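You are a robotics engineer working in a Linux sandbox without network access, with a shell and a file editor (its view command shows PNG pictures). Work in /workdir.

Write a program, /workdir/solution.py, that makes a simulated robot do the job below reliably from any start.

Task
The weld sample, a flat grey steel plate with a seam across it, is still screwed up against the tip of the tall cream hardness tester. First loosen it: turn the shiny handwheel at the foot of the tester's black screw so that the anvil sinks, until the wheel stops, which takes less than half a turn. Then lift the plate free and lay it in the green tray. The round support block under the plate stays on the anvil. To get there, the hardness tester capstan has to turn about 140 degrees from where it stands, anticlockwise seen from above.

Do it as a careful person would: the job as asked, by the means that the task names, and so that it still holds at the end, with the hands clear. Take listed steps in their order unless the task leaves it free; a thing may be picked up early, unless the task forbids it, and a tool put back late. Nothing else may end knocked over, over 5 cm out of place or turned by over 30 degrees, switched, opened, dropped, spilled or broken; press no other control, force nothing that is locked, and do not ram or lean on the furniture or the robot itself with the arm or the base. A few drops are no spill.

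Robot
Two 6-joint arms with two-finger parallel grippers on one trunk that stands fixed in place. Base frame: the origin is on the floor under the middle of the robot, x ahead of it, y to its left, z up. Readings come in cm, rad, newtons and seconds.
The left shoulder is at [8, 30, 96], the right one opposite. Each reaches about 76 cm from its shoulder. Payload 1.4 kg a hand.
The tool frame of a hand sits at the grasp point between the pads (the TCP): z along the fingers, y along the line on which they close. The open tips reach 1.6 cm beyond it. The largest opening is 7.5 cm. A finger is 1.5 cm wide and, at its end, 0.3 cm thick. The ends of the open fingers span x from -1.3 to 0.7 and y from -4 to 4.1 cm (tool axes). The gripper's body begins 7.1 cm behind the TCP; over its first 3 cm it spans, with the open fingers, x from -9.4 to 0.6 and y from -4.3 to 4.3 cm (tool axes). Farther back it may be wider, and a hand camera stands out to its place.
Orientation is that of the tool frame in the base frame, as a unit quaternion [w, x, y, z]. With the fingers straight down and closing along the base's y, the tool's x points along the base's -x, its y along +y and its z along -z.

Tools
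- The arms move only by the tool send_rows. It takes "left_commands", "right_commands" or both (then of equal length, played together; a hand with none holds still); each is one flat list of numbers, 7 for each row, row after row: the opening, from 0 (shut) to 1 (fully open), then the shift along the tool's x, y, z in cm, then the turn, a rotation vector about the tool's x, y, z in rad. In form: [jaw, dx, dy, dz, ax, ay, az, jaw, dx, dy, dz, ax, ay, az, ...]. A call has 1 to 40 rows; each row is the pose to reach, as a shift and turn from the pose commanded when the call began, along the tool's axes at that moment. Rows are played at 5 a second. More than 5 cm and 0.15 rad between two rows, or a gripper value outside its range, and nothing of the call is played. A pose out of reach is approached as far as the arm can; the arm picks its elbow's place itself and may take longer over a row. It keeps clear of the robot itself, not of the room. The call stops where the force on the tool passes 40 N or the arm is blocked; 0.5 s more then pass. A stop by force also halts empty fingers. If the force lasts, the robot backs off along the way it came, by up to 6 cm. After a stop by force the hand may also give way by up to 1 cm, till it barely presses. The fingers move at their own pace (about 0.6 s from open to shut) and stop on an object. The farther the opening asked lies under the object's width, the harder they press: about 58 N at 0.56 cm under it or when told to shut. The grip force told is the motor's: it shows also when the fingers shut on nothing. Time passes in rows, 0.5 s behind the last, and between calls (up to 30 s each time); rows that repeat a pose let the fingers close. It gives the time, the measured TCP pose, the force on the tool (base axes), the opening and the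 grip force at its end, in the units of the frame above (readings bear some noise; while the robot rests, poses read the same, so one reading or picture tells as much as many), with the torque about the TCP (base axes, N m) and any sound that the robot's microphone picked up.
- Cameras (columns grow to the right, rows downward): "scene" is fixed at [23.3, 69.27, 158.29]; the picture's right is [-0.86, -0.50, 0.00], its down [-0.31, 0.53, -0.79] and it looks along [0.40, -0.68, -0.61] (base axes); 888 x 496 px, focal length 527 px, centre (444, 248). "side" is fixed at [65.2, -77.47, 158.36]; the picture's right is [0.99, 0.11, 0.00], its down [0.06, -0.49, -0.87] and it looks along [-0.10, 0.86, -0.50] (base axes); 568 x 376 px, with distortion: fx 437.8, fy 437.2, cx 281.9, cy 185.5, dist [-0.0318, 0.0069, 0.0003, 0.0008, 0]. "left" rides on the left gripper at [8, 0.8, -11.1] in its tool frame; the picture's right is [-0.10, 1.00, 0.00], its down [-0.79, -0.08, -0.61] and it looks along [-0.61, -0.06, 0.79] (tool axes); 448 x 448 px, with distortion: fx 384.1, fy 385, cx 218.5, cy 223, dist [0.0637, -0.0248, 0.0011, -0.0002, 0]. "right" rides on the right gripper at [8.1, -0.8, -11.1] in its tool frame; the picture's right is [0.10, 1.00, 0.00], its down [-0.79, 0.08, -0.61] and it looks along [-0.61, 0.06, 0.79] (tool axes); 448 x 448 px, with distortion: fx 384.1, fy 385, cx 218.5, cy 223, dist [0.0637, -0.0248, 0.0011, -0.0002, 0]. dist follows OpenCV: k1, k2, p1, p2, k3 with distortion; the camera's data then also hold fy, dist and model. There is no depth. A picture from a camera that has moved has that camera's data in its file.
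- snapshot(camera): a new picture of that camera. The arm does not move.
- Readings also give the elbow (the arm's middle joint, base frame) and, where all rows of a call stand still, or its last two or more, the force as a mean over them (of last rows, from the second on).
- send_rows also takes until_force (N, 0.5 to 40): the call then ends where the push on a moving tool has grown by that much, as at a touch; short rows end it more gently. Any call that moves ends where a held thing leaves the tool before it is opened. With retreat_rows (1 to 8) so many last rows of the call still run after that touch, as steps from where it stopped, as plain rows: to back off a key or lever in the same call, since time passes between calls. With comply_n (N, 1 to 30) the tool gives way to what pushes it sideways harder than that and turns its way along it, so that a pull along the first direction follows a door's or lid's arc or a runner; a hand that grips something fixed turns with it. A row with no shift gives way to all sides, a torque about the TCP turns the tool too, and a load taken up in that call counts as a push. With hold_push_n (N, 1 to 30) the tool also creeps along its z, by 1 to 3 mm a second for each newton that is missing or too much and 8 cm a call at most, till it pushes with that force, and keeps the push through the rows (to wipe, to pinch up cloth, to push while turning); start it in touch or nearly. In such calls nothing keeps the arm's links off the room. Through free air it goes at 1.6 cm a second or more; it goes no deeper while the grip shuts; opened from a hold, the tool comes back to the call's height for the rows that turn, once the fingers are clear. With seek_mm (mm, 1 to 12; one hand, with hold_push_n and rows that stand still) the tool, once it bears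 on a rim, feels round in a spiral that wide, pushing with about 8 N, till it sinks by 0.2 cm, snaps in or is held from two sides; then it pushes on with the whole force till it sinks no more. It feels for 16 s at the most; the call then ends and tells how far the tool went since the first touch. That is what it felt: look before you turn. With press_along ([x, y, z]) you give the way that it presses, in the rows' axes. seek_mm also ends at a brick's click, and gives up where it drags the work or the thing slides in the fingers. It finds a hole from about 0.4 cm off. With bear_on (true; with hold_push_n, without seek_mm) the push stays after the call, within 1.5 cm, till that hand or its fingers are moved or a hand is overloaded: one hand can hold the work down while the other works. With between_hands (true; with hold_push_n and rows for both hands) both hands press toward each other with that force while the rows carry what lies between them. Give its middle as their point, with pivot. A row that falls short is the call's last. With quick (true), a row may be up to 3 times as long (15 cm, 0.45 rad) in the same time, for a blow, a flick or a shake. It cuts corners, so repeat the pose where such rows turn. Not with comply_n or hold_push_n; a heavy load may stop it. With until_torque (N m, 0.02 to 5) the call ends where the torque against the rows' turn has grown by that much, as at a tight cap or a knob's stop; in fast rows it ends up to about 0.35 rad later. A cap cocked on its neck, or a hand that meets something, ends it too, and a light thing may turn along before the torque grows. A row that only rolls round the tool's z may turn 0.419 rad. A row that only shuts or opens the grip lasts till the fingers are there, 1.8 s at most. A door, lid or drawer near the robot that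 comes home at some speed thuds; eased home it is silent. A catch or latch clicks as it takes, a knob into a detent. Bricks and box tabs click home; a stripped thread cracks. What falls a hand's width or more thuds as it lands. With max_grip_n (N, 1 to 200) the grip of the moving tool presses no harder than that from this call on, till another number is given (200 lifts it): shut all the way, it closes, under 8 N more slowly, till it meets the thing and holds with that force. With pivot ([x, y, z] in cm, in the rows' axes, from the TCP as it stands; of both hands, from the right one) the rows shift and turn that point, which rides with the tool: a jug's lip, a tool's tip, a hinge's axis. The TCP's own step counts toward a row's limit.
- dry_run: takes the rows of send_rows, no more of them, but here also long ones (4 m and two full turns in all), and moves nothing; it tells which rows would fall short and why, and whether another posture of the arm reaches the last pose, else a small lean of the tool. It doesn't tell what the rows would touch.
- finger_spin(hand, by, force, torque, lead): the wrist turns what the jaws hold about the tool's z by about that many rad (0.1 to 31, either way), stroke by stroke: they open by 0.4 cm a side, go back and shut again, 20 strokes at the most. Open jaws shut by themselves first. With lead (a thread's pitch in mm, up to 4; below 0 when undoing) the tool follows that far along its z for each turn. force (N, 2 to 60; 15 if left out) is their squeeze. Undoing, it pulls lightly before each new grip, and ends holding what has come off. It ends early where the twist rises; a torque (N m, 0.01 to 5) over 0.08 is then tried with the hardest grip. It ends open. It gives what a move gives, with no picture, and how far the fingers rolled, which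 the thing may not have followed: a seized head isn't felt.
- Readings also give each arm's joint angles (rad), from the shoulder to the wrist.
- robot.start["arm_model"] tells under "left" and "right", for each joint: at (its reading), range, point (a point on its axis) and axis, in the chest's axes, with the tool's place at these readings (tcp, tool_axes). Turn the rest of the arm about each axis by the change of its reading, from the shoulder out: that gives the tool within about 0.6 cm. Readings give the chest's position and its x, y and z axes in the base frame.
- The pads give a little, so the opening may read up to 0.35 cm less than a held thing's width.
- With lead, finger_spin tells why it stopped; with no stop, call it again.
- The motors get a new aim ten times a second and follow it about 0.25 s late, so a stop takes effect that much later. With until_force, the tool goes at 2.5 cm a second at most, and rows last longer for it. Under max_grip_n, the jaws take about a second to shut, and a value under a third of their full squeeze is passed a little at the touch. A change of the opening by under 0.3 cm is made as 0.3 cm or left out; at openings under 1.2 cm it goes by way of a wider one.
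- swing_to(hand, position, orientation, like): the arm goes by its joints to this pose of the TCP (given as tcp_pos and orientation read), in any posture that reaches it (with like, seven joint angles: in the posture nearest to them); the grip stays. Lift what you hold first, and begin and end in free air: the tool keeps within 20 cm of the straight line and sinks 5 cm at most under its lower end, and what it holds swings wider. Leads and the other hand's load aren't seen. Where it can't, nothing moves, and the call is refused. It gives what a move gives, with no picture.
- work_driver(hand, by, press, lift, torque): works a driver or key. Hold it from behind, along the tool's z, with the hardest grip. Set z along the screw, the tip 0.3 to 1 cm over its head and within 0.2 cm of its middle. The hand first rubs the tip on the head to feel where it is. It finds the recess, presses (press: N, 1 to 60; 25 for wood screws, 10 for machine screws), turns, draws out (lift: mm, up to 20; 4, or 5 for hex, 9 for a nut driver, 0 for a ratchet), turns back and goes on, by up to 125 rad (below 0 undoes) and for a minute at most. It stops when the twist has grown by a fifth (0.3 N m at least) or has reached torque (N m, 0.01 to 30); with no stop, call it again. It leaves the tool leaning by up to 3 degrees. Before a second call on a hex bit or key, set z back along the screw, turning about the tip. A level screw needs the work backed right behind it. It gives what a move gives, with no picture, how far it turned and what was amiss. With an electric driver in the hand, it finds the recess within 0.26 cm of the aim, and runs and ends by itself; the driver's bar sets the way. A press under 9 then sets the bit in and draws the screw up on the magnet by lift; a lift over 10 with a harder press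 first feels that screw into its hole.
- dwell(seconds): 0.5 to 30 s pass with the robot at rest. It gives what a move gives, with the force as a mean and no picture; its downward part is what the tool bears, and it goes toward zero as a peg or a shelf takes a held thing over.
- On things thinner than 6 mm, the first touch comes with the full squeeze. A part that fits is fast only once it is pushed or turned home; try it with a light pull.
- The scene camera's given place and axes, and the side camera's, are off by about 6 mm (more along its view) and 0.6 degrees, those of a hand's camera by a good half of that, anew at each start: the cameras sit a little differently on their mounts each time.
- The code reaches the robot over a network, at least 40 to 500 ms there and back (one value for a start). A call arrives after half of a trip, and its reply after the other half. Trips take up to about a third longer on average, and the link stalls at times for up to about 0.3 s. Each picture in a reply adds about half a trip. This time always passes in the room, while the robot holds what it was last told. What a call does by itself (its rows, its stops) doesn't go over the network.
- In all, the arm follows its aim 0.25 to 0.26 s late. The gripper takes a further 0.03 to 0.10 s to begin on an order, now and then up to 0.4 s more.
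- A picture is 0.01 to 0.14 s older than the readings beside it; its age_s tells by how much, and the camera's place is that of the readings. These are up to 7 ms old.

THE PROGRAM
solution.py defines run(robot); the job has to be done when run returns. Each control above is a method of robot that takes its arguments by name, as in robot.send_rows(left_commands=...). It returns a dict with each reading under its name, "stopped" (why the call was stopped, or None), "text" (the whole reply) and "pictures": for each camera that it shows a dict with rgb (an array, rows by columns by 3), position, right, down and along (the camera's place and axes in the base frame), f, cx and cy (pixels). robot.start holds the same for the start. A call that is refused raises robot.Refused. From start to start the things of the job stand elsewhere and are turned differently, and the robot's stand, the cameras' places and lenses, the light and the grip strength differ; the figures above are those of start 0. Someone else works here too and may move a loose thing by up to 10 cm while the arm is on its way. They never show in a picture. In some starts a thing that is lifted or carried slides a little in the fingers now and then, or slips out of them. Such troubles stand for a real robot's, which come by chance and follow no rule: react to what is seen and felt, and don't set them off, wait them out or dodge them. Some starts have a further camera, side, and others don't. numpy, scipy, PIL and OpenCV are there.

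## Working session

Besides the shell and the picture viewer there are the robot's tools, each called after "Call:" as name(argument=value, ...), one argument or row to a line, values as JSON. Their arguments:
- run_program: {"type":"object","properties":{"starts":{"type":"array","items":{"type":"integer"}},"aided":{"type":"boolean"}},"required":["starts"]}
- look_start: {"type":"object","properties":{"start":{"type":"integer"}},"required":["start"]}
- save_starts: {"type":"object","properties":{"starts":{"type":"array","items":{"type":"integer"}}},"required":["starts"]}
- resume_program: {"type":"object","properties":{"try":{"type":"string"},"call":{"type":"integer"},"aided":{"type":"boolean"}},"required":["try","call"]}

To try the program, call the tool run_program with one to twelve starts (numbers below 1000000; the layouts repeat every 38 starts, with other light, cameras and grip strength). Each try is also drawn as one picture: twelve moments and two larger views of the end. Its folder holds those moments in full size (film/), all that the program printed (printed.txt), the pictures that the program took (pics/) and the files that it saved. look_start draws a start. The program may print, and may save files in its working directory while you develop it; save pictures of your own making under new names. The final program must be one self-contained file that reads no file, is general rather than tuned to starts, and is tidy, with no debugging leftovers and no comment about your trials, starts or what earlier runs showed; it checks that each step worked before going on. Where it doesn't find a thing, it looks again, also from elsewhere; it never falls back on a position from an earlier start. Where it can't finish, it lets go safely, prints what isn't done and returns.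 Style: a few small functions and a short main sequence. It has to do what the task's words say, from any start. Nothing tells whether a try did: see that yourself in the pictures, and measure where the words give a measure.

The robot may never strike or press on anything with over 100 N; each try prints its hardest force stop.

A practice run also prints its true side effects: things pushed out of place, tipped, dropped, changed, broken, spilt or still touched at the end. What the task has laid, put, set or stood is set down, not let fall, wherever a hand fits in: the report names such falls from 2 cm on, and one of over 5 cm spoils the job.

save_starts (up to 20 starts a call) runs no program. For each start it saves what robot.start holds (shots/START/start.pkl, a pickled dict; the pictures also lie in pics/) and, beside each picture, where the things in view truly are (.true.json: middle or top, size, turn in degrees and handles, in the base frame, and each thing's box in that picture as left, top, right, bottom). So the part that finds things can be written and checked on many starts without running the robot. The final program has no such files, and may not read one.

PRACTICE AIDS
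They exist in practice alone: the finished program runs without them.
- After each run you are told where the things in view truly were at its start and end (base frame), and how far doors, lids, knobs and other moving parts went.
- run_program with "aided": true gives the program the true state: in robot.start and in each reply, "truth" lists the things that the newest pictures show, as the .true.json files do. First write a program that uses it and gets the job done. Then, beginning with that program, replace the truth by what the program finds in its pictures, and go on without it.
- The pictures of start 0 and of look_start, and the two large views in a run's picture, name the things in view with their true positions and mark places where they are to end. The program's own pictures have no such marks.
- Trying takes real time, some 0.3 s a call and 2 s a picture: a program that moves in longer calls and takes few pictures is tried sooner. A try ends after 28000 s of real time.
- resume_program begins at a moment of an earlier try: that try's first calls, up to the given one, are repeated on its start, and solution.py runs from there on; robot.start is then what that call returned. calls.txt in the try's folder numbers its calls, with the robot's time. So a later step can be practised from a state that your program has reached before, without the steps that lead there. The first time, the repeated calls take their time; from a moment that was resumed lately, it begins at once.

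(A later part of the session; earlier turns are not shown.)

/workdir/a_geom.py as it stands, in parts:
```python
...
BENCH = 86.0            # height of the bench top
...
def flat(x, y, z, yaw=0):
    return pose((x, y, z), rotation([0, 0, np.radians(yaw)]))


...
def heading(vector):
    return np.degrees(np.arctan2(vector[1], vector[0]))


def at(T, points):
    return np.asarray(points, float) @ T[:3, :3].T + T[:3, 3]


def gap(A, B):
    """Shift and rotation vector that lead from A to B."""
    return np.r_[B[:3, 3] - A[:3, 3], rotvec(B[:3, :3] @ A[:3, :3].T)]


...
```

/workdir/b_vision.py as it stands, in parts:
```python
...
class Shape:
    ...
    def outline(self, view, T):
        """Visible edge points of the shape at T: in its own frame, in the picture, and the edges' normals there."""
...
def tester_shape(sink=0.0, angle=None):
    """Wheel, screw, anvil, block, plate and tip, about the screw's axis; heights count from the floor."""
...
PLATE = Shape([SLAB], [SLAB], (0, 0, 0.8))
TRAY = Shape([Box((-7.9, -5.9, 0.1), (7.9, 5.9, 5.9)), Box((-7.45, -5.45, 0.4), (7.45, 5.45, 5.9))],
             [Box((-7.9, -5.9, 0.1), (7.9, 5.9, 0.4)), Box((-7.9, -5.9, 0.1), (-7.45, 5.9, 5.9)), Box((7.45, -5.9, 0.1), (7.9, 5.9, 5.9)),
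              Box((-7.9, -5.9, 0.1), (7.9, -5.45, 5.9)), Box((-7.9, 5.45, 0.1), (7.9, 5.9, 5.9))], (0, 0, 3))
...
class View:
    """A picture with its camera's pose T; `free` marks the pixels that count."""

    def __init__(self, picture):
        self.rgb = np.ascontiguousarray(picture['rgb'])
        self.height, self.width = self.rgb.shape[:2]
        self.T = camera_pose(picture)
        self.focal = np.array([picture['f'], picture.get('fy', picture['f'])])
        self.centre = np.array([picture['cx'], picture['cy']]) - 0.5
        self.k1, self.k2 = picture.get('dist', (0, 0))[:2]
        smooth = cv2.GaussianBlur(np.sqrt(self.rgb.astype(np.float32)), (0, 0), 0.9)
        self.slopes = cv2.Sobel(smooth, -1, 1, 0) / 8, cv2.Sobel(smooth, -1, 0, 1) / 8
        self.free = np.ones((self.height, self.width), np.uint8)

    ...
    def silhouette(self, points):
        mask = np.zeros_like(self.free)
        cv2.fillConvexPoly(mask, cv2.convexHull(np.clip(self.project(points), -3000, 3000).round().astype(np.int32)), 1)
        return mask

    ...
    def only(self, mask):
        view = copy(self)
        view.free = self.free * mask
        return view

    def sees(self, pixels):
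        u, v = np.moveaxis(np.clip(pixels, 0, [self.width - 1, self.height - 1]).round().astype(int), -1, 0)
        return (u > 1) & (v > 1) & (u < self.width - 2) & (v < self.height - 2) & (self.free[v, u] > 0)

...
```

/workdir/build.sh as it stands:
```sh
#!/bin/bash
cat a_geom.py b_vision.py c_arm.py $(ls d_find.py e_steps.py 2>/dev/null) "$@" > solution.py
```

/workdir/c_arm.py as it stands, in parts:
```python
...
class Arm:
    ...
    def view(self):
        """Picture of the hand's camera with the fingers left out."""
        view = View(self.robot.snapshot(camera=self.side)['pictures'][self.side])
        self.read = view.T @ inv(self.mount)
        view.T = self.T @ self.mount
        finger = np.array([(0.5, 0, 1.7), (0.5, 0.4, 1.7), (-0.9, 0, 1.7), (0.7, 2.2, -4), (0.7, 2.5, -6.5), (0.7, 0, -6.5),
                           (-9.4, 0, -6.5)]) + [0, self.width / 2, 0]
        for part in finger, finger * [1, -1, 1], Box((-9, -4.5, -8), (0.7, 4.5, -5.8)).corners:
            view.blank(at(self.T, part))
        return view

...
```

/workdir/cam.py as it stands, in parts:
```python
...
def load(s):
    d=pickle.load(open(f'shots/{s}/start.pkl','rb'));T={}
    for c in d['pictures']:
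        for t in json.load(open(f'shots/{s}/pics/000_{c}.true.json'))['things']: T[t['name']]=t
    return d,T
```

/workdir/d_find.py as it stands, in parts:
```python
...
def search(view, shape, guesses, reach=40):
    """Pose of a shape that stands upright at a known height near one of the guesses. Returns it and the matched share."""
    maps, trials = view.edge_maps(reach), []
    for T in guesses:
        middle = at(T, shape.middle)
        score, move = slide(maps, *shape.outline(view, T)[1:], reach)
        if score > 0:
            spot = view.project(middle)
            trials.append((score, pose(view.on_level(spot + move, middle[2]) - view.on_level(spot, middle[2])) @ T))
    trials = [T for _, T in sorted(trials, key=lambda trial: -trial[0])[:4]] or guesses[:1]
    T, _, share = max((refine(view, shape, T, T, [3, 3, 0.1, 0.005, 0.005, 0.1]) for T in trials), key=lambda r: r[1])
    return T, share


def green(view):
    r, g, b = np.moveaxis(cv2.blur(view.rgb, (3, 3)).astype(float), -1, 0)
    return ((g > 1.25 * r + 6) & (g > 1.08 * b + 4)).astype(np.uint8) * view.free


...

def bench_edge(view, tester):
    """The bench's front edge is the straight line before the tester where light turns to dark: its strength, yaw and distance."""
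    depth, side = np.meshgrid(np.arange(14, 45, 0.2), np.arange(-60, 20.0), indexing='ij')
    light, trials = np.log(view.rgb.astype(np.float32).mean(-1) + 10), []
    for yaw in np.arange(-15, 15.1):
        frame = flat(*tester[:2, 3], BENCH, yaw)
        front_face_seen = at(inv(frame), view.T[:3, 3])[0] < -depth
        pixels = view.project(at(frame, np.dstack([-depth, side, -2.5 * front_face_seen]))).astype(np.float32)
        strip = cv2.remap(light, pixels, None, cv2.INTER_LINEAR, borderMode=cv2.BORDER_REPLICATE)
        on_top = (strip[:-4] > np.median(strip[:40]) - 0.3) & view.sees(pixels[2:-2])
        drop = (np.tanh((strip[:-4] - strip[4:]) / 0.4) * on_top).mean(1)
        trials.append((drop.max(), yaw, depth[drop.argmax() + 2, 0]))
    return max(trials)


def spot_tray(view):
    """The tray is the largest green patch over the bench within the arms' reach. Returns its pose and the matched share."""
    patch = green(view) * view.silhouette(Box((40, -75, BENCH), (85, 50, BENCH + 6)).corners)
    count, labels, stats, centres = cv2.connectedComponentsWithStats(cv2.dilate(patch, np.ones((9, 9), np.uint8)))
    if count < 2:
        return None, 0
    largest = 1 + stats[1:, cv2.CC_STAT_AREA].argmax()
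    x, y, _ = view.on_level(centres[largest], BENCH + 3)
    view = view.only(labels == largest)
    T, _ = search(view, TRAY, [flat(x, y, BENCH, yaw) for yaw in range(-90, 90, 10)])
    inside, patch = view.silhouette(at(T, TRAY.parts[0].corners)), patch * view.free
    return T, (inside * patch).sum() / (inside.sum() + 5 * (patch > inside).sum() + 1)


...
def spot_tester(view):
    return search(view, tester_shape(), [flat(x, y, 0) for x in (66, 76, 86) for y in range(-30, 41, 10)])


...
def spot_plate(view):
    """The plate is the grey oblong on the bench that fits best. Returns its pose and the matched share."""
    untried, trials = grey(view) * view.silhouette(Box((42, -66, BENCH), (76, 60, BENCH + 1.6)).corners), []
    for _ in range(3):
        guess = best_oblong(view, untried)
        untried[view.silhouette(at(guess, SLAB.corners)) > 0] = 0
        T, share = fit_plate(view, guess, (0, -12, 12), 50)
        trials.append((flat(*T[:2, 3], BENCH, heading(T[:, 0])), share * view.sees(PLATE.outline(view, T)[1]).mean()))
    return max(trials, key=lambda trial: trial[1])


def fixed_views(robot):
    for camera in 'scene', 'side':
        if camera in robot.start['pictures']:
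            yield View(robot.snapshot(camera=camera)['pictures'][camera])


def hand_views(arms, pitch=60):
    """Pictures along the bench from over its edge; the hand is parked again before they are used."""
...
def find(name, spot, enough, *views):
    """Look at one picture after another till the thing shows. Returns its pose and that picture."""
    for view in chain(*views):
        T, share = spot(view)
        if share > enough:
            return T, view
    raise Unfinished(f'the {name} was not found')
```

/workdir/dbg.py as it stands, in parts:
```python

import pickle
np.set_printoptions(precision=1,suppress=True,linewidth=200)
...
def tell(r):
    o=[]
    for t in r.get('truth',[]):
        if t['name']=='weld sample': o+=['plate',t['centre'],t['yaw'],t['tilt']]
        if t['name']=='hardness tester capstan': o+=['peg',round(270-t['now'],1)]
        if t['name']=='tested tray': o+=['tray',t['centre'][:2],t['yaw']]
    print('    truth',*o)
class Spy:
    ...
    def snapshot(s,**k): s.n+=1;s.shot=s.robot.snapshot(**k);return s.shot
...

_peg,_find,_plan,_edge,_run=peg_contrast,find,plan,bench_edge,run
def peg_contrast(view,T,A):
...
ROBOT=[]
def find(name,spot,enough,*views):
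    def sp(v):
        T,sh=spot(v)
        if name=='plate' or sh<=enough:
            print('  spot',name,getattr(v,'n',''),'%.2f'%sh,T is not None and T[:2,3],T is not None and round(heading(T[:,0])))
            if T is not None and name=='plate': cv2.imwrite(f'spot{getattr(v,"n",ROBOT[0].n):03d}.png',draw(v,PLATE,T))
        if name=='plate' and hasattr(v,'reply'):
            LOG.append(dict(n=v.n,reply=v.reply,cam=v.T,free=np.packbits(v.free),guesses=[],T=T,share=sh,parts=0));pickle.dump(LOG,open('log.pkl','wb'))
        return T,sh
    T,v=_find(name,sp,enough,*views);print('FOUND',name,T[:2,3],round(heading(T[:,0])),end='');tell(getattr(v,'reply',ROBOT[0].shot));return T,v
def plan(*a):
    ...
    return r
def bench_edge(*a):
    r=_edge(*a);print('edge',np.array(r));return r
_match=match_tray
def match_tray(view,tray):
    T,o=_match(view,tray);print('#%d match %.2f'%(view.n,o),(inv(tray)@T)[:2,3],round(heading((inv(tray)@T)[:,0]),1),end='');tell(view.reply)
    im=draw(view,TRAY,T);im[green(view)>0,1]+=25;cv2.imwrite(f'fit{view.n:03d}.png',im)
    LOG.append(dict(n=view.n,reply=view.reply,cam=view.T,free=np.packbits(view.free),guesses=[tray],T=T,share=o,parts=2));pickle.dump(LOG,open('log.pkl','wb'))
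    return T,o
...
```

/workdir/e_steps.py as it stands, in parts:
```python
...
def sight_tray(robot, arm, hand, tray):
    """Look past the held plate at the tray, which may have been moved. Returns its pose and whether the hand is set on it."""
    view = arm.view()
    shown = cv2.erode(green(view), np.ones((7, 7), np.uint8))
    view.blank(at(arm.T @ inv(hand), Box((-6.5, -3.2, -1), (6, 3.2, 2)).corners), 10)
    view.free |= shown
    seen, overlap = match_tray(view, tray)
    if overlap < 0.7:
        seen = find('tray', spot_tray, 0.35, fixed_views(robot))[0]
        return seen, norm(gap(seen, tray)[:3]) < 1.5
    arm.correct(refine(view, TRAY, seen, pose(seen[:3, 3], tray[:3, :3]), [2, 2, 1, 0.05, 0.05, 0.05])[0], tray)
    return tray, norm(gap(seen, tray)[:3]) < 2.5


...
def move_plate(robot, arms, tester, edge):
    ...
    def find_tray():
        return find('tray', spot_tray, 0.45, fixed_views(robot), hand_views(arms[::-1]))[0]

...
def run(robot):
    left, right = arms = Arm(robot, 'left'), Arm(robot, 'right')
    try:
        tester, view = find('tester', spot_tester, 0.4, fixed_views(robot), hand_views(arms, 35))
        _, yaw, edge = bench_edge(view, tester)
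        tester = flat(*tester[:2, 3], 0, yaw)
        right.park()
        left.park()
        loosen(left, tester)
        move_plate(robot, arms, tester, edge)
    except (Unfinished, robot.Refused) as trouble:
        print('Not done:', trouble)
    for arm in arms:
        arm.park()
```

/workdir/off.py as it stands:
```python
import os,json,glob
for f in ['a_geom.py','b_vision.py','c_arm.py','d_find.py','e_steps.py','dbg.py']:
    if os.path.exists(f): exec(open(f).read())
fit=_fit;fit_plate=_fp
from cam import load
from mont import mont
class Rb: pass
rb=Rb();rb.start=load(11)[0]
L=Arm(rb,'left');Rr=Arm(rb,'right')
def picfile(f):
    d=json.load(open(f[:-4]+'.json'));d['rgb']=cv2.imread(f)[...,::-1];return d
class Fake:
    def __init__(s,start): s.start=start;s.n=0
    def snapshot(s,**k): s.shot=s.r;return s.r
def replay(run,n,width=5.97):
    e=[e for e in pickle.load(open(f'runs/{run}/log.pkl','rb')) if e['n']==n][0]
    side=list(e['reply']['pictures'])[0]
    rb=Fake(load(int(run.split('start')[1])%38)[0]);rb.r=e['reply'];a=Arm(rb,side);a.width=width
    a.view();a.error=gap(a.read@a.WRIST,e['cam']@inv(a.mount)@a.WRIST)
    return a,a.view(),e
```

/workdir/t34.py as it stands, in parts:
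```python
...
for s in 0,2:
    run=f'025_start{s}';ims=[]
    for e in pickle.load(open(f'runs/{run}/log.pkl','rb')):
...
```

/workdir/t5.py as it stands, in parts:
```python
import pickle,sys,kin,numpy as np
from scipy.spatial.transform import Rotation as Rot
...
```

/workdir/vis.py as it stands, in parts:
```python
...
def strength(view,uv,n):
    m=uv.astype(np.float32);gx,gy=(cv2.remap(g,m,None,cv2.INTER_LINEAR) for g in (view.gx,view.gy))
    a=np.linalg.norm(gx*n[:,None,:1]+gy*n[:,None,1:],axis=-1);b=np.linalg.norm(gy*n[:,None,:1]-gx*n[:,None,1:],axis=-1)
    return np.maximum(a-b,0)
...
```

```bash
cd /workdir && cp d_find.py d_find_v3.py && cp e_steps.py e_steps_v4.py && python - <<'E'
import re
def sub(f,a,b):
    s=open(f).read();assert s.count(a)==1,(f,a,s.count(a));open(f,'w').write(s.replace(a,b))
sub('b_vision.py','''    """A picture with its camera's pose T; `free` marks the pixels that count."""

    def __init__(self, picture):
        self.rgb = np.ascontiguousarray(picture['rgb'])
''','''    """A picture with its camera's pose T, which is only rough for a camera on a hand; `free` marks the pixels that count."""

    def __init__(self, picture, on_hand=False):
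        self.rgb, self.on_hand = np.ascontiguousarray(picture['rgb']), on_hand
''')
sub('c_arm.py',"['pictures'][self.side])","['pictures'][self.side], on_hand=True)")
sub('d_find.py','''    """Pose of a shape that stands upright at a known height near one of the guesses. Returns it and the matched share."""
''','''    """Pose of a shape that stands upright at a known height near one of the guesses. Returns it and the matched share."""
    if view.on_hand:
        return fit(view, shape, guesses)
''')
sub('d_find.py','''def green(view):''','''def upright(view, shape, T, z):
    """A fitted pose set upright at the height z, and the share of its outline that lies in the picture."""
    return flat(*at(T, shape.middle)[:2], z, heading(T[:, 0])), view.sees(shape.outline(view, T)[1]).mean()


def green(view):''')
sub('d_find.py','''    view = view.only(labels == largest)
    T, _ = search(view, TRAY, [flat(x, y, BENCH, yaw) for yaw in range(-90, 90, 10)])
    inside, patch = view.silhouette(at(T, TRAY.parts[0].corners)), patch * view.free
    return T, (inside * patch).sum() / (inside.sum() + 5 * (patch > inside).sum() + 1)
''','''    guesses = [flat(x, y, BENCH, yaw) for yaw in range(-90, 90, 10)]
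    if view.on_hand:
        best, _ = max((match_tray(view, T) for T in guesses[::3]), key=lambda trial: trial[1])
        guesses = [best @ flat(0, 0, 0, yaw) for yaw in (0, -15, 15)]
    T, _ = search(view.only(labels == largest), TRAY, guesses)
    inside, patch = view.silhouette(at(T, TRAY.parts[0].corners)), patch * (labels == largest)
    T, shown = upright(view, TRAY, T, BENCH)
    return T, shown ** 2 * (inside * patch).sum() / (inside.sum() + 5 * (patch > inside).sum() + 1)
''')
sub('d_find.py','''    return search(view, tester_shape(), [flat(x, y, 0) for x in (66, 76, 86) for y in range(-30, 41, 10)])
''','''    T, share = search(view, tester_shape(), [flat(x, y, 0) for x in (66, 76, 86) for y in range(-30, 41, 10)])
    T, shown = upright(view, tester_shape(), T, 0)
    return T, share * shown
''')
sub('d_find.py','''        trials.append((flat(*T[:2, 3], BENCH, heading(T[:, 0])), share * view.sees(PLATE.outline(view, T)[1]).mean()))
''','''        T, shown = upright(view, PLATE, T, BENCH)
        trials.append((T, share * shown))
''')
sub('d_find.py','''def bench_edge(view, tester):
    """The bench's front edge is the straight line before the tester where light turns to dark: its strength, yaw and distance."""''','''def spot_edge(view, tester):
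    """The bench's edge is the straight line before the tester where light turns to dark. Returns yaw and distance, and its strength."""''')
sub('d_find.py','''        trials.append((drop.max(), yaw, depth[drop.argmax() + 2, 0]))
    return max(trials)
''','''        trials.append(((yaw, depth[drop.argmax() + 2, 0]), drop.max()))
    return max(trials, key=lambda trial: trial[1])
''')
sub('d_find.py','''Returns its pose and that picture."""
    for view in chain(*views):
        T, share = spot(view)
        if share > enough:
            return T, view
''','''Returns where it is."""
    for view in chain(*views):
        where, share = spot(view)
        if share > enough:
            return where
''')
E
cat > t35.py <<'E'
exec(open('off.py').read())
from multiprocessing import Pool
cv2.setNumThreads(1)
def job(s):
    st,tr=load(s)[:2];o=''
    for cam in 'scene','side':
        if cam in st['pictures']:
            v=View(st['pictures'][cam]);T,sh=spot_tester(v);(yaw,edge),k=_edge(v,T);R,q=spot_tray(v)
            o+=f' | {cam} %.2f {T[:2,3]} edge %.2f {yaw} %.1f tray %.2f {R[:2,3] if R is not None else None}'%(sh,k,edge,q)
    return f'{s}{o}'
with Pool(2) as p: print('\n'.join(p.map(job,range(20))))
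for s in 0,2,10,14:
    run=f'025_start{s}';L=pickle.load(open(f'runs/{run}/log.pkl','rb'));T=flat(*{0:(79.2,20),2:(74.2,5),10:(74.2,20),14:(79.2,20)}[s],0)
    print(s,[np.r_[_edge(replay(run,e['n'],7.5)[1],T)].round(2) for e in L[:3]] if 0 else [(lambda r:(r[0][0],round(r[0][1],1),round(float(r[1]),2)))(_edge(replay(run,e['n'],7.5)[1],T)) for e in L[:3]])
E
sed -i 's/peg_contrast,find,plan,bench_edge,run/peg_contrast,find,plan,spot_edge,run/' dbg.py && python - <<'E'
def sub(f,a,b):
    s=open(f).read();assert s.count(a)==1,(f,a,s.count(a));open(f,'w').write(s.replace(a,b))
sub('/workdir/dbg.py','''def bench_edge(*a):
    r=_edge(*a);print('edge',np.array(r));return r
''','')
sub('/workdir/dbg.py','''        T,sh=spot(v)
''','''        T,sh=spot(v);last[:]=[v]
        if 'edge' in name: print('edge',np.array(T),'%.2f'%sh);return T,sh
''')
sub('/workdir/dbg.py','''def find(name,spot,enough,*views):
''','''def find(name,spot,enough,*views):
    last=[]
''')
sub('/workdir/dbg.py','''    T,v=_find(name,sp,enough,*views);print('FOUND',name,T[:2,3],round(heading(T[:,0])),end='');tell(getattr(v,'reply',ROBOT[0].shot));return T,v''','''    T=_find(name,sp,enough,*views)
    if 'edge' not in name: print('FOUND',name,T[:2,3],round(heading(T[:,0])),end='');tell(getattr(last[0],'reply',ROBOT[0].shot))
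    return T''')
sub('/workdir/dbg.py','''    T,o=_match(view,tray);print''','''    if not hasattr(view,'n') or sys._getframe(1).f_code.co_name=='<genexpr>': return _match(view,tray)
    T,o=_match(view,tray);print''')
sub('/workdir/dbg.py','import pickle','import pickle,sys')
E
python t35.py
```

```text
0 | scene 0.57 [80.1 19.9] edge 0.39 0.0 27.8 tray 0.77 [61.3 -6.5] | side 0.61 [79.2 19.4] edge 0.40 0.0 27.8 tray 0.82 [59.9 -5.7]
1 | scene 0.64 [74.2  5. ] edge 0.52 0.0 27.8 tray 0.89 [ 57.1 -39.3] | side 0.60 [73.1  4. ] edge 0.59 1.0 28.0 tray 0.83 [ 56.2 -39.9]
2 | scene 0.51 [71.8  3. ] edge 0.46 0.0 27.0 tray 0.83 [ 55.8 -37.3] | side 0.70 [74.3  6.8] edge 0.38 0.0 28.6 tray 0.93 [ 56.5 -36. ]
3 | scene 0.62 [75.2 23.5] edge 0.62 -1.0 27.8 tray 0.83 [ 57.8 -20.8] | side 0.60 [75.3 26.2] edge 0.52 0.0 28.2 tray 0.72 [ 57.8 -18.8]
4 | scene 0.66 [73.5  4.9] edge 0.59 0.0 27.6 tray 0.78 [ 51.3 -28. ] | side 0.58 [74.2  4.8] edge 0.57 0.0 27.8 tray 0.87 [ 51.9 -28. ]
5 | scene 0.63 [79.7 21.4] edge 0.45 0.0 28.2 tray 0.86 [ 55.8 -12.5] | side 0.57 [79.2 19.9] edge 0.36 0.0 28.4 tray 0.94 [ 55.7 -13.7]
6 | scene 0.67 [73.9  5.9] edge 0.47 0.0 28.2 tray 0.86 [ 56.5 -34.8] | side 0.70 [73.   5.6] edge 0.51 0.0 27.8 tray 0.81 [ 56.2 -34.5]
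7 | scene 0.56 [73.2  3.2] edge 0.31 0.0 27.4 tray 0.60 [ 56.8 -32.9] | side 0.63 [73.9  5.4] edge 0.51 0.0 28.0 tray 0.87 [ 56.7 -31.7]
8 | scene 0.67 [76.7 14.4] edge 0.50 0.0 28.6 tray 0.78 [ 58.9 -20.2] | side 0.61 [74.7 16. ] edge 0.58 0.0 28.0 tray 0.82 [ 57.2 -19. ]
9 | scene 0.56 [79.6 20.9] edge 0.55 0.0 27.6 tray 0.83 [ 62.4 -26.1] | side 0.57 [79.2 19.8] edge 0.42 0.0 26.8 tray 0.74 [ 62.3 -26.7]
10 | scene 0.51 [74.5 20.5] edge 0.47 0.0 27.8 tray 0.89 [ 54.1 -14.9] | side 0.64 [74.3 19.4] edge 0.35 0.0 27.8 tray 0.68 [ 53.9 -15.7]
11 | scene 0.59 [73.9  4.3] edge 0.41 0.0 28.4 tray 0.86 [ 54.7 -23.1] | side 0.60 [73.   6.1] edge 0.47 0.0 27.4 tray 0.82 [ 54.7 -21.5]
12 | scene 0.48 [79.2 19.2] edge 0.55 0.0 27.2 tray 0.83 [ 61.8 -15.5] | side 0.58 [79.5 20.7] edge 0.74 0.0 28.0 tray 0.90 [ 62.1 -14.3]
13 | scene 0.75 [81.6 26.9] edge 0.38 -1.0 27.4 tray 0.49 [ 63.5 -19.6] | side 0.66 [79.2 27.6] edge 0.73 0.0 28.0 tray 0.77 [ 62.1 -19.5]
14 | scene 0.58 [79.9 20. ] edge 0.44 1.0 26.8 tray 0.83 [ 63.1 -20.6] | side 0.70 [79.1 20.5] edge 0.52 0.0 28.0 tray 0.61 [ 61.6 -19.9]
15 | scene 0.64 [78.4 19.8] edge 0.58 0.0 27.8 tray 0.77 [ 61.4 -20.3] | side 0.63 [79.8 19.5] edge 0.53 0.0 28.4 tray 0.80 [ 62.5 -21.1]
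16 | scene 0.50 [73.4  5.5] edge 0.42 0.0 27.4 tray 0.70 [ 56.9 -28.4] | side 0.58 [74.5  5.2] edge 0.43 0.0 27.8 tray 0.89 [ 57.5 -28.1]
17 | scene 0.49 [79.2 18.4] edge 0.50 0.0 27.4 tray 0.85 [ 61.7 -25.5] | side 0.61 [78.4 18.9] edge 0.43 0.0 27.0 tray 0.65 [ 61.4 -24.1]
18 | scene 0.56 [75.5  5.7] edge 0.54 1.0 26.6 tray 0.80 [ 55.6 -23.6] | side 0.64 [74.   5.5] edge 0.54 0.0 27.8 tray 0.76 [ 53.2 -23.8]
19 | scene 0.60 [73.9  4.9] edge 0.33 0.0 27.6 tray 0.87 [ 56.8 -32.4] | side 0.68 [74.4  5.5] edge 0.47 0.0 28.2 tray 0.85 [ 57.1 -32.4]
0 [(np.float64(5.0), np.float64(23.2), 0.26), (np.float64(6.0), np.float64(26.2), 0.49), (np.float64(7.0), np.float64(25.4), 0.33)]
2 [(np.float64(-1.0), np.float64(25.6), 0.11), (np.float64(0.0), np.float64(25.6), 0.22), (np.float64(0.0), np.float64(25.8), 0.31)]
10 [(np.float64(-2.0), np.float64(26.8), 0.28), (np.float64(-2.0), np.float64(26.4), 0.35), (np.float64(-2.0), np.float64(25.8), 0.35)]
14 [(np.float64(-1.0), np.float64(27.0), 0.29), (np.float64(-2.0), np.float64(26.4), 0.38), (np.float64(-2.0), np.float64(25.2), 0.4)]
```

```bash
cd /workdir && python - <<'E'
def sub(f,a,b,n=1):
    s=open(f).read();assert s.count(a)==n,(f,a,s.count(a));open(f,'w').write(s.replace(a,b))
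f='e_steps.py'
sub(f,'''        seen = find('tray', spot_tray, 0.35, fixed_views(robot))[0]
        return seen, norm(gap(seen, tray)[:3]) < 1.5
''','''        seen, share = max(map(spot_tray, fixed_views(robot)), key=lambda trial: trial[1])
        return (seen, norm(gap(seen, tray)[:3]) < 1.5) if share > 0.35 else (tray, False)
''')
sub(f,"hand_views(arms[::-1]))[0]","hand_views(arms[::-1]))")
sub(f,"fixed_views(robot))[0]","fixed_views(robot))")
sub(f,'''        tester, view = find('tester', spot_tester, 0.4, fixed_views(robot), hand_views(arms, 35))
        _, yaw, edge = bench_edge(view, tester)
''','''        tester = find('tester', spot_tester, 0.4, fixed_views(robot), hand_views(arms, 22))
        yaw, edge = find('edge of the bench', lambda view: spot_edge(view, tester), 0.25, fixed_views(robot), hand_views(arms))
''')
E
sed -n 64,104p runs/024_start0/printed.txt | cut -c1-190
```

```text
PLAN 29 left 60 [58.4 21.4] 1
#65 l9 [ 50.3  21.3 104.5] [ 1. 59.  0.] e [-0.1  0.   0.3] lag 0.7 F [-3.  1. -2.] w 7.47 sl 0.85 
#66 l4 [52.7 21.5 95.9] [ 0. 60. -1.] e [-0.2  0.2  0.1] lag 1.0 F [-4. -0. -0.] w 7.47 sl 1.11 
#67 fit 0.89 [-0.4 -0.   0.1] [-0.7 -1.9  1.5]
#68 l3 [55.9 21.6 90.7] [ 2. 60.  1.] e [-0.   0.3  0.1] lag 1.0 F [-5.  2.  1.] w 7.47 sl 1.19 
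#69 fit 0.88 [ 0.  -0.2 -0. ] [-0.  -0.5  0.1]
#72 l8 [57.8 21.6 88.2] [-0. 59. -1.] e [0.3 0.3 1.8] lag 2.8 F [ 3. -2. 10.] w 7.46 sl 1.19 
#73 grip 0 5.98 58.2 
#74 l35 [57.7 -2.9 99.4] [-91.  34.  41.] e [ 0.3 -0.2  1.2] lag 5.5 F [ 3. -0. -6.] w 5.98 sl 0.41  load 7.3
#75 match 0.93 [ 0.8 -2.9] 15.6    truth peg 270.0 plate [57.6, -3.4, 98.0] 52.0 39 tray [59.8, -6.0] -23.0
sight False [-1.6  0.2 -0.4] [-1.9  1.4 -3.6]
#76 l4 [57.6 -3.  99.2] [-91.  34.  41.] e [ 0.2 -0.2  1. ] lag 5.8 F [-3.  1. -8.] w 5.98 sl 0.27  load 7.1
#77 match 0.87 [0. 0.] 0.0    truth peg 270.0 plate [59.0, -3.5, 98.1] 56.0 38 tray [59.8, -6.0] -23.0
sight True [0.6 0.4 0.4] [-1.   0.3  0.8]
#78 l26 [ 55.4 -11.5  95.4] [-80.  38.  47.] e [ 1.7 -1.7  7.6] lag 9.2 F [ 4. -2. 14.] w 5.98 sl 0.53  load -5.3
#79 l20 [58.  -2.6 99. ] [-91.  34.  41.] e [0.6 0.2 0.8] lag 6.0 F [ 4. -2. -5.] w 5.98 sl 0.28  load 8.4
#80 match 0.91 [ 4.5 -2.8] 13.5    truth peg 270.0 plate [58.7, -3.8, 97.5] 55.0 37 tray [61.3, -7.4] -21.0
sight False [-3.9 -3.2 -0.3] [-2.3  2.  -4. ]
#81 l6 [57.4 -2.4 98.8] [-90.  34.  41.] e [-0.   0.4  0.6] lag 6.9 F [ 4. -3. -8.] w 5.98 sl 0.04  load 7.9
#82 match 0.86 [-2.7  0. ] -0.9    truth peg 270.0 plate [61.6, 0.0, 98.1] 60.0 39 tray [61.3, -7.4] -21.0
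sight False [1.2 3.1 0.3] [-1.4 -0.6  2.1]
#83 l6 [56.5 -2.5 98.7] [-90.  33.  42.] e [-0.9  0.3  0.5] lag 5.3 F [-7.  5. -9.] w 5.98 sl 0.17  load 6.8
#84 match 0.79 [-2.1  0.3] -5.4    truth peg 270.0 plate [59.4, -2.8, 95.7] 58.0 34 tray [61.3, -7.4] -21.0
sight True [ 0.4  1.8 -0.4] [-0.4  0.5  0.4]
#85 l27 [ 55.7 -11.4  94.8] [-74.  30.  47.] e [ 2.  -1.7  7. ] lag 7.5 F [-6.  3.  5.] w 5.98 sl 0.57  load -5.8
#87 l17 [57.2 21.9 86. ] [ 2. 63.  1.] e [-0.7  0.5 -1.3] lag 0.9 F [ 4. -2. -2.] w 5.98 sl 0.97  load 2.3
    truth peg 270.0 plate [58.5, 21.1, 87.2] -177.0 7 tray [62.7, -9.0] -17.0
#89 grip 0 6.0 5.6 
#90 l1 [56.4 22.1 86.4] [ 2. 65.  1.] e [-0.7  0.2 -0.6] lag 2.5 F [-6.  2. -6.] w 6.0 sl 0.94  load 4.0
#91 l1 [56.6 21.9 86.6] [ 2. 64.  1.] e [-0.6  0.  -0.4] lag 3.1 F [-8.  2. -6.] w 6.0 sl 0.94  load 5.9
#92 l1 [56.6 22.1 86.6] [ 2. 64.  1.] e [-0.5  0.2 -0.3] lag 2.9 F [ 4. -2. -3.] w 6.0 sl 0.93  load 6.4
#93 l1 [56.7 21.9 86.7] [ 2. 64.  1.] e [-0.4  0.  -0.3] lag 3.3 F [13. -4. -2.] w 6.0 sl 0.94  load 6.4
#94 l1 [57.1 22.  86.8] [ 2. 63.  1.] e [-0.1  0.1 -0.2] lag 3.9 F [-8.  2. -9.] w 6.02 sl 0.94  load 6.6
#95 l1 [59.  21.5 90.1] [ 1. 56. -2.] e [ 1.9 -0.4  3.1] lag 0.0 F [-1.  1. -0.] w 3.21 sl 0.92 STOP 1 (left): the held thing left the tool; the commanded pose is now t
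    truth peg 270.0 plate [58.5, 21.3, 86.8] -177.0 0 tray [62.7, -9.0] -17.0
#97 grip 6.35 6.33 0.0 
#98 l8 [59.  21.5 98.2] [ 1. 56. -2.] e [0.  0.  0.2] lag 0.3 F [-10.   3.  -6.] w 6.33 sl 0.51 
#99 grip 7.5 7.5 0.1 
#100 l12 [ 39.1   2.1 100.9] [-43.  68.  -1.] e [-0.1 -0.2 -0.1] lag 0.2 F [-6.  7. -5.] w 7.5 sl 0.54 
#101 match 0.83 [ 4.7 -2.4] 9.0    truth peg 270.0 plate [58.5, 21.3, 86.8] -177.0 0 tray [62.7, -9.0] -17.0
#102 l15 [ 33.7  36.3 103.2] [17. 84. 17.] e [-0.1  0.  -0.1] lag 0.2 F [-7. -2. -4.] w 7.5 sl 1.22 
```

```bash
cd /workdir && cat > nofixed.py <<'E'

def fixed_views(robot):
    v=View(robot.snapshot(camera='scene')['pictures']['scene']);v.free[:]=0
    yield v
E
./build.sh dbg.py nofixed.py && cat show.sh brief.sh && python -c "
exec(open('solution.py').read())"
```

```text
#!/bin/bash
sed -e 's/stopped in row/STOP/' -e 's/([a-z]* hand): //' -e 's/(the readings.*//' -e 's/plate \[7[27].0, [0-9]*.0, 11[89].[0-9]\] -\?180.0 0//' -e 's/peg 270.0 pl/pl/' -e 's/  */ /g' -e 's/\[ /[/g' -e 's/\. / /g' -e 's/\.\]/]/g' runs/$1/printed.txt | cut -c1-${2:-150}
#!/bin/bash
# brief.sh run : only the decisive lines after the wheel phase
./show.sh $1 ${2:-130} | sed -n '/^FOUND tray/,$p' | grep -vE '^#[0-9]+ [lr][0-9]+ .*sl [0-9.-]+ $|grip (7.5|6.35)|^FOUND tray|grip 0 [0-9.]+ [0-9]\.[0-9] |^#[0-9]+ [lr][12] .*load|^ truth *$' | sed -e 's/ F \[[^]]*\]//' -e 's/; the comm.*//' -e 's/the held thing left the tool/LOST/' -e 's/ tray \[.*//' -e 's/ truth peg [0-9.]*$//'
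```

Call:
run_program(
  starts=[0,40,48,52],
  aided=true,
)

```text
start 0: the program ran to its end; ended at 146 s after 103 calls; force stops 1, the hardest at 40 N; side effects: none; picture: runs/026_start0/film.png
truly, at the start (base frame, cm): hardness tester capstan middle [79.1, 20.1, 100.2], turned to 140.4 degrees (shut 0.0, open 1260.0); weld sample middle [77.0, 20.0, 119.2], turned -180.0 degrees; tested tray inside top [59.8, -6.0, 86.4], turned -23.0 degrees; spring plunger middle [65.8, -33.0, 87.8], turned -90.0 degrees; yellow plunger pin middle [65.8, -33.0, 90.4], slid to -0.0 (shut 0.0, open 1.8); spring plunger middle [65.8, -26.0, 87.8], turned -90.0 degrees; red plunger pin middle [65.8, -26.0, 90.4], slid to -0.0 (shut 0.0, open 1.8); spring plunger middle [65.8, -19.0, 87.8], turned -90.0 degrees; blue plunger pin middle [65.8, -19.0, 90.4], slid to -0.0 (shut 0.0, open 1.8); tested tray middle [59.8, -6.0, 89.0], turned -23.0 degrees; rubber test block middle [61.2, -57.0, 87.2], turned -90.0 degrees; rubber test block middle [61.2, -64.5, 87.2], turned -90.0 degrees; hardness tester anvil middle [79.2, 20.0, 108.3], slid to 0.39 (shut 0.0, open 3.5)
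truly, at the end (base frame, cm): hardness tester capstan middle [79.2, 19.9, 100.2], turned to -0.0 degrees (shut 0.0, open 1260.0); weld sample middle [75.6, 19.5, 118.7], turned -158.0 degrees; tested tray inside top [59.8, -6.0, 86.4], turned -23.0 degrees; yellow plunger pin middle [65.8, -33.0, 90.4], slid to -0.0 (shut 0.0, open 1.8); spring plunger middle [65.8, -33.0, 87.8], turned -90.0 degrees; red plunger pin middle [65.8, -26.0, 90.4], slid to -0.0 (shut 0.0, open 1.8); spring plunger middle [65.8, -26.0, 87.8], turned -90.0 degrees; rubber test block middle [61.2, -57.0, 87.2], turned -90.0 degrees; blue plunger pin middle [65.8, -19.0, 90.4], slid to -0.0 (shut 0.0, open 1.8); spring plunger middle [65.8, -19.0, 87.8], turned -90.0 degrees; rubber test block middle [61.2, -64.5, 87.2], turned -90.0 degrees; tested tray middle [59.8, -6.0, 89.0], turned -23.0 degrees
truly, parts that move: hardness tester capstan turns from 0 (shut) to 1260 (open) degrees: 140.4 at the start, -0 to 140.4 on the way, -0 at the end; yellow plunger pin slides from 0 (shut) to 18 (open) mm: -0 at the start, -0 to -0 on the way, -0 at the end; red plunger pin slides from 0 (shut) to 18 (open) mm: -0 at the start, -0 to -0 on the way, -0 at the end; blue plunger pin slides from 0 (shut) to 18 (open) mm: -0 at the start, -0 to -0 on the way, -0 at the end; hardness tester anvil slides from 0 (shut) to 35 (open) mm: 3.9 at the start, -0 to 3.9 on the way, -0 at the end; hardness tester power button slides from 0 (shut) to 3 (open) mm: -0 at the start, -0 to -0 on the way, -0 at the end; hardness tester start button slides from 0 (shut) to 3 (open) mm: -0 at the start, -0 to -0 on the way, -0 at the end; hardness tester indenter slides from 0 (shut) to 6 (open) mm: -0 at the start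, -0 to -0 on the way, -0 at the end

start 40: the program ran to its end; ended at 216 s after 112 calls; force stops 0; side effects: none; picture: runs/026_start40/film.png
truly, at the start (base frame, cm): hardness tester capstan middle [74.1, 5.1, 100.2], turned to 140.4 degrees (shut 0.0, open 1260.0); weld sample middle [72.0, 5.0, 119.2], turned -180.0 degrees; tested tray inside top [56.9, -36.8, 86.4], turned 179.0 degrees; tested tray middle [56.9, -36.8, 89.0], turned 179.0 degrees; spring plunger middle [56.2, -46.6, 87.8], turned -90.0 degrees; blue plunger pin middle [56.2, -46.6, 90.4], slid to -0.0 (shut 0.0, open 1.8); hardness test block middle [64.7, -27.6, 87.5], turned -90.0 degrees; spring plunger middle [56.2, -53.6, 87.8], turned -90.0 degrees; red plunger pin middle [56.2, -53.6, 90.4], slid to -0.0 (shut 0.0, open 1.8); hardness test block middle [73.2, -27.6, 87.5], turned -90.0 degrees; spring plunger middle [56.2, -60.6, 87.8], turned -90.0 degrees; yellow plunger pin middle [56.2, -60.6, 90.4], slid to -0.0 (shut 0.0, open 1.8); spring tester power button middle [78.4, -42.8, 107.5], slid to -0.0 (shut 0.0, open 0.3)
truly, at the end (base frame, cm): hardness tester capstan middle [74.2, 4.9, 100.2], turned to -0.0 degrees (shut 0.0, open 1260.0); weld sample middle [57.8, -36.3, 87.2], turned 179.0 degrees; tested tray inside top [56.9, -36.6, 86.4], turned 178.0 degrees; tested tray middle [56.9, -36.6, 89.0], turned 178.0 degrees; blue plunger pin middle [56.2, -46.6, 90.4], slid to -0.0 (shut 0.0, open 1.8); spring plunger middle [56.2, -46.6, 87.8], turned -90.0 degrees; red plunger pin middle [56.2, -53.6, 90.4], slid to -0.0 (shut 0.0, open 1.8); spring plunger middle [56.2, -53.6, 87.8], turned -90.0 degrees; yellow plunger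 pin middle [56.2, -60.6, 90.4], slid to -0.0 (shut 0.0, open 1.8); hardness test block middle [64.7, -27.6, 87.5], turned -90.0 degrees; spring plunger middle [56.2, -60.6, 87.8], turned -90.0 degrees; hardness test block middle [73.2, -27.6, 87.5], turned -90.0 degrees; rubber test block middle [56.2, -72.0, 87.2], turned -90.0 degrees
truly, parts that move: hardness tester capstan turns from 0 (shut) to 1260 (open) degrees: 140.4 at the start, -0 to 140.4 on the way, -0 at the end; blue plunger pin slides from 0 (shut) to 18 (open) mm: -0 at the start, -0 to -0 on the way, -0 at the end; red plunger pin slides from 0 (shut) to 18 (open) mm: -0 at the start, -0 to -0 on the way, -0 at the end; yellow plunger pin slides from 0 (shut) to 18 (open) mm: -0 at the start, -0 to -0 on the way, -0 at the end; spring tester power button slides from 0 (shut) to 3 (open) mm: -0 at the start, -0 to -0 on the way, -0 at the end; hardness tester anvil slides from 0 (shut) to 35 (open) mm: 3.9 at the start, -0 to 3.9 on the way, -0 at the end; hardness tester power button slides from 0 (shut) to 3 (open) mm: -0 at the start, -0 to -0 on the way, -0 at the end; hardness tester start button slides from 0 (shut) to 3 (open) mm: -0 at the start, -0 to -0 on the way, -0 at the end

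start 48: the program ran to its end; ended at 313 s after 151 calls; force stops 0; side effects: none; picture: runs/026_start48/film.png
truly, at the start (base frame, cm): hardness tester capstan middle [74.1, 20.1, 100.2], turned to 140.4 degrees (shut 0.0, open 1260.0); weld sample middle [72.0, 20.0, 119.2], turned -180.0 degrees; tested tray inside top [53.6, -15.9, 86.4], turned 87.0 degrees; spring plunger middle [56.2, -27.6, 87.8], turned -90.0 degrees; blue plunger pin middle [56.2, -27.6, 90.4], slid to -0.0 (shut 0.0, open 1.8); spring plunger middle [56.2, -34.6, 87.8], turned -90.0 degrees; red plunger pin middle [56.2, -34.6, 90.4], slid to -0.0 (shut 0.0, open 1.8); spring plunger middle [56.2, -41.6, 87.8], turned -90.0 degrees; tested tray middle [53.6, -15.9, 89.0], turned 87.0 degrees; yellow plunger pin middle [56.2, -41.6, 90.4], slid to -0.0 (shut 0.0, open 1.8); hardness test block middle [64.7, -8.6, 87.5], turned -90.0 degrees; hardness test block middle [73.2, -8.6, 87.5], turned -90.0 degrees; hardness tester anvil middle [74.2, 20.0, 108.3], slid to 0.39 (shut 0.0, open 3.5); spring tester power button middle [78.4, -27.8, 107.5], slid to -0.0 (shut 0.0, open 0.3); spring tester zero button middle [78.4, -32.0, 107.8], slid to -0.0 (shut 0.0, open 0.3)
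truly, at the end (base frame, cm): hardness tester capstan middle [74.2, 19.9, 100.2], turned to -0.0 degrees (shut 0.0, open 1260.0); weld sample middle [53.5, -18.3, 87.2], turned 174.0 degrees; tested tray inside top [53.5, -17.3, 86.4], turned 84.0 degrees; red plunger pin middle [56.2, -34.6, 90.4], slid to -0.0 (shut 0.0, open 1.8); yellow plunger pin middle [56.2, -41.6, 90.4], slid to -0.0 (shut 0.0, open 1.8); blue plunger pin middle [56.2, -27.7, 90.4], slid to -0.0 (shut 0.0, open 1.8); spring plunger middle [56.2, -34.6, 87.8], turned -90.0 degrees; spring plunger middle [56.2, -41.6, 87.8], turned -90.0 degrees; spring plunger middle [56.2, -27.7, 87.8], turned -89.0 degrees; tested tray middle [53.5, -17.3, 89.0], turned 84.0 degrees; rubber test block middle [56.2, -57.0, 87.2], turned -90.0 degrees; rubber test block middle [56.2, -64.5, 87.2], turned -90.0 degrees; hardness tester anvil middle [74.2, 20.0, 107.9], slid to -0.0 (shut 0.0, open 3.5); hardness test block middle [65.3, -8.6, 87.5], turned -91.0 degrees
truly, parts that move: hardness tester capstan turns from 0 (shut) to 1260 (open) degrees: 140.4 at the start, -0 to 140.4 on the way, -0 at the end; blue plunger pin slides from 0 (shut) to 18 (open) mm: -0 at the start, -0 to -0 on the way, -0 at the end; red plunger pin slides from 0 (shut) to 18 (open) mm: -0 at the start, -0 to -0 on the way, -0 at the end; yellow plunger pin slides from 0 (shut) to 18 (open) mm: -0 at the start, -0 to -0 on the way, -0 at the end; hardness tester anvil slides from 0 (shut) to 35 (open) mm: 3.9 at the start, -0 to 3.9 on the way, -0 at the end; spring tester power button slides from 0 (shut) to 3 (open) mm: -0 at the start, -0 to -0 on the way, -0 at the end; spring tester zero button slides from 0 (shut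) to 3 (open) mm: -0 at the start, -0 to -0 on the way, -0 at the end; hardness tester power button slides from 0 (shut) to 3 (open) mm: -0 at the start, -0 to -0 on the way, -0 at the end

start 52: the program ran to its end; ended at 263 s after 150 calls; force stops 0; side effects: none; picture: runs/026_start52/film.png
truly, at the start (base frame, cm): hardness tester capstan middle [79.1, 20.1, 100.2], turned to 140.4 degrees (shut 0.0, open 1260.0); weld sample middle [77.0, 20.0, 119.2], turned -180.0 degrees; tested tray inside top [61.9, -20.2, 86.4], turned 179.0 degrees; spring plunger middle [61.2, -30.0, 87.8], turned -90.0 degrees; blue plunger pin middle [61.2, -30.0, 90.4], slid to -0.0 (shut 0.0, open 1.8); spring plunger middle [61.2, -37.0, 87.8], turned -90.0 degrees; red plunger pin middle [61.2, -37.0, 90.4], slid to -0.0 (shut 0.0, open 1.8); tested tray middle [61.9, -20.2, 89.0], turned 179.0 degrees; spring plunger middle [61.2, -44.0, 87.8], turned -90.0 degrees; hardness test block middle [69.7, -11.0, 87.5], turned -90.0 degrees; hardness test block middle [78.2, -11.0, 87.5], turned -90.0 degrees
truly, at the end (base frame, cm): hardness tester capstan middle [79.2, 19.9, 100.2], turned to -0.0 degrees (shut 0.0, open 1260.0); weld sample middle [63.0, -20.4, 87.2], turned 178.0 degrees; tested tray inside top [61.8, -20.3, 86.4], turned 179.0 degrees; red plunger pin middle [61.2, -37.0, 90.4], slid to -0.0 (shut 0.0, open 1.8); blue plunger pin middle [61.2, -30.0, 90.4], slid to -0.0 (shut 0.0, open 1.8); yellow plunger pin middle [61.2, -44.0, 90.4], slid to -0.0 (shut 0.0, open 1.8); spring plunger middle [61.2, -37.0, 87.8], turned -90.0 degrees; spring plunger middle [61.2, -30.0, 87.8], turned -90.0 degrees; spring plunger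 middle [61.2, -44.0, 87.8], turned -90.0 degrees; tested tray middle [61.8, -20.3, 89.0], turned 179.0 degrees; rubber test block middle [61.2, -57.0, 87.2], turned -90.0 degrees; rubber test block middle [61.2, -64.5, 87.2], turned -90.0 degrees
truly, parts that move: hardness tester capstan turns from 0 (shut) to 1260 (open) degrees: 140.4 at the start, -0 to 140.4 on the way, -0 at the end; blue plunger pin slides from 0 (shut) to 18 (open) mm: -0 at the start, -0 to -0 on the way, -0 at the end; red plunger pin slides from 0 (shut) to 18 (open) mm: -0 at the start, -0 to -0 on the way, -0 at the end; hardness tester anvil slides from 0 (shut) to 35 (open) mm: 3.9 at the start, -0 to 3.9 on the way, -0 at the end; hardness tester power button slides from 0 (shut) to 3 (open) mm: -0 at the start, -0 to -0 on the way, -0 at the end; hardness tester start button slides from 0 (shut) to 3 (open) mm: -0 at the start, -0 to -0 on the way, -0 at the end; hardness tester indenter slides from 0 (shut) to 6 (open) mm: -0 at the start, -0 to -0 on the way, -0 at the end; yellow plunger pin slides from 0 (shut) to 18 (open) mm: -0 at the start, -0 to -0 on the way, -0 at the end
```

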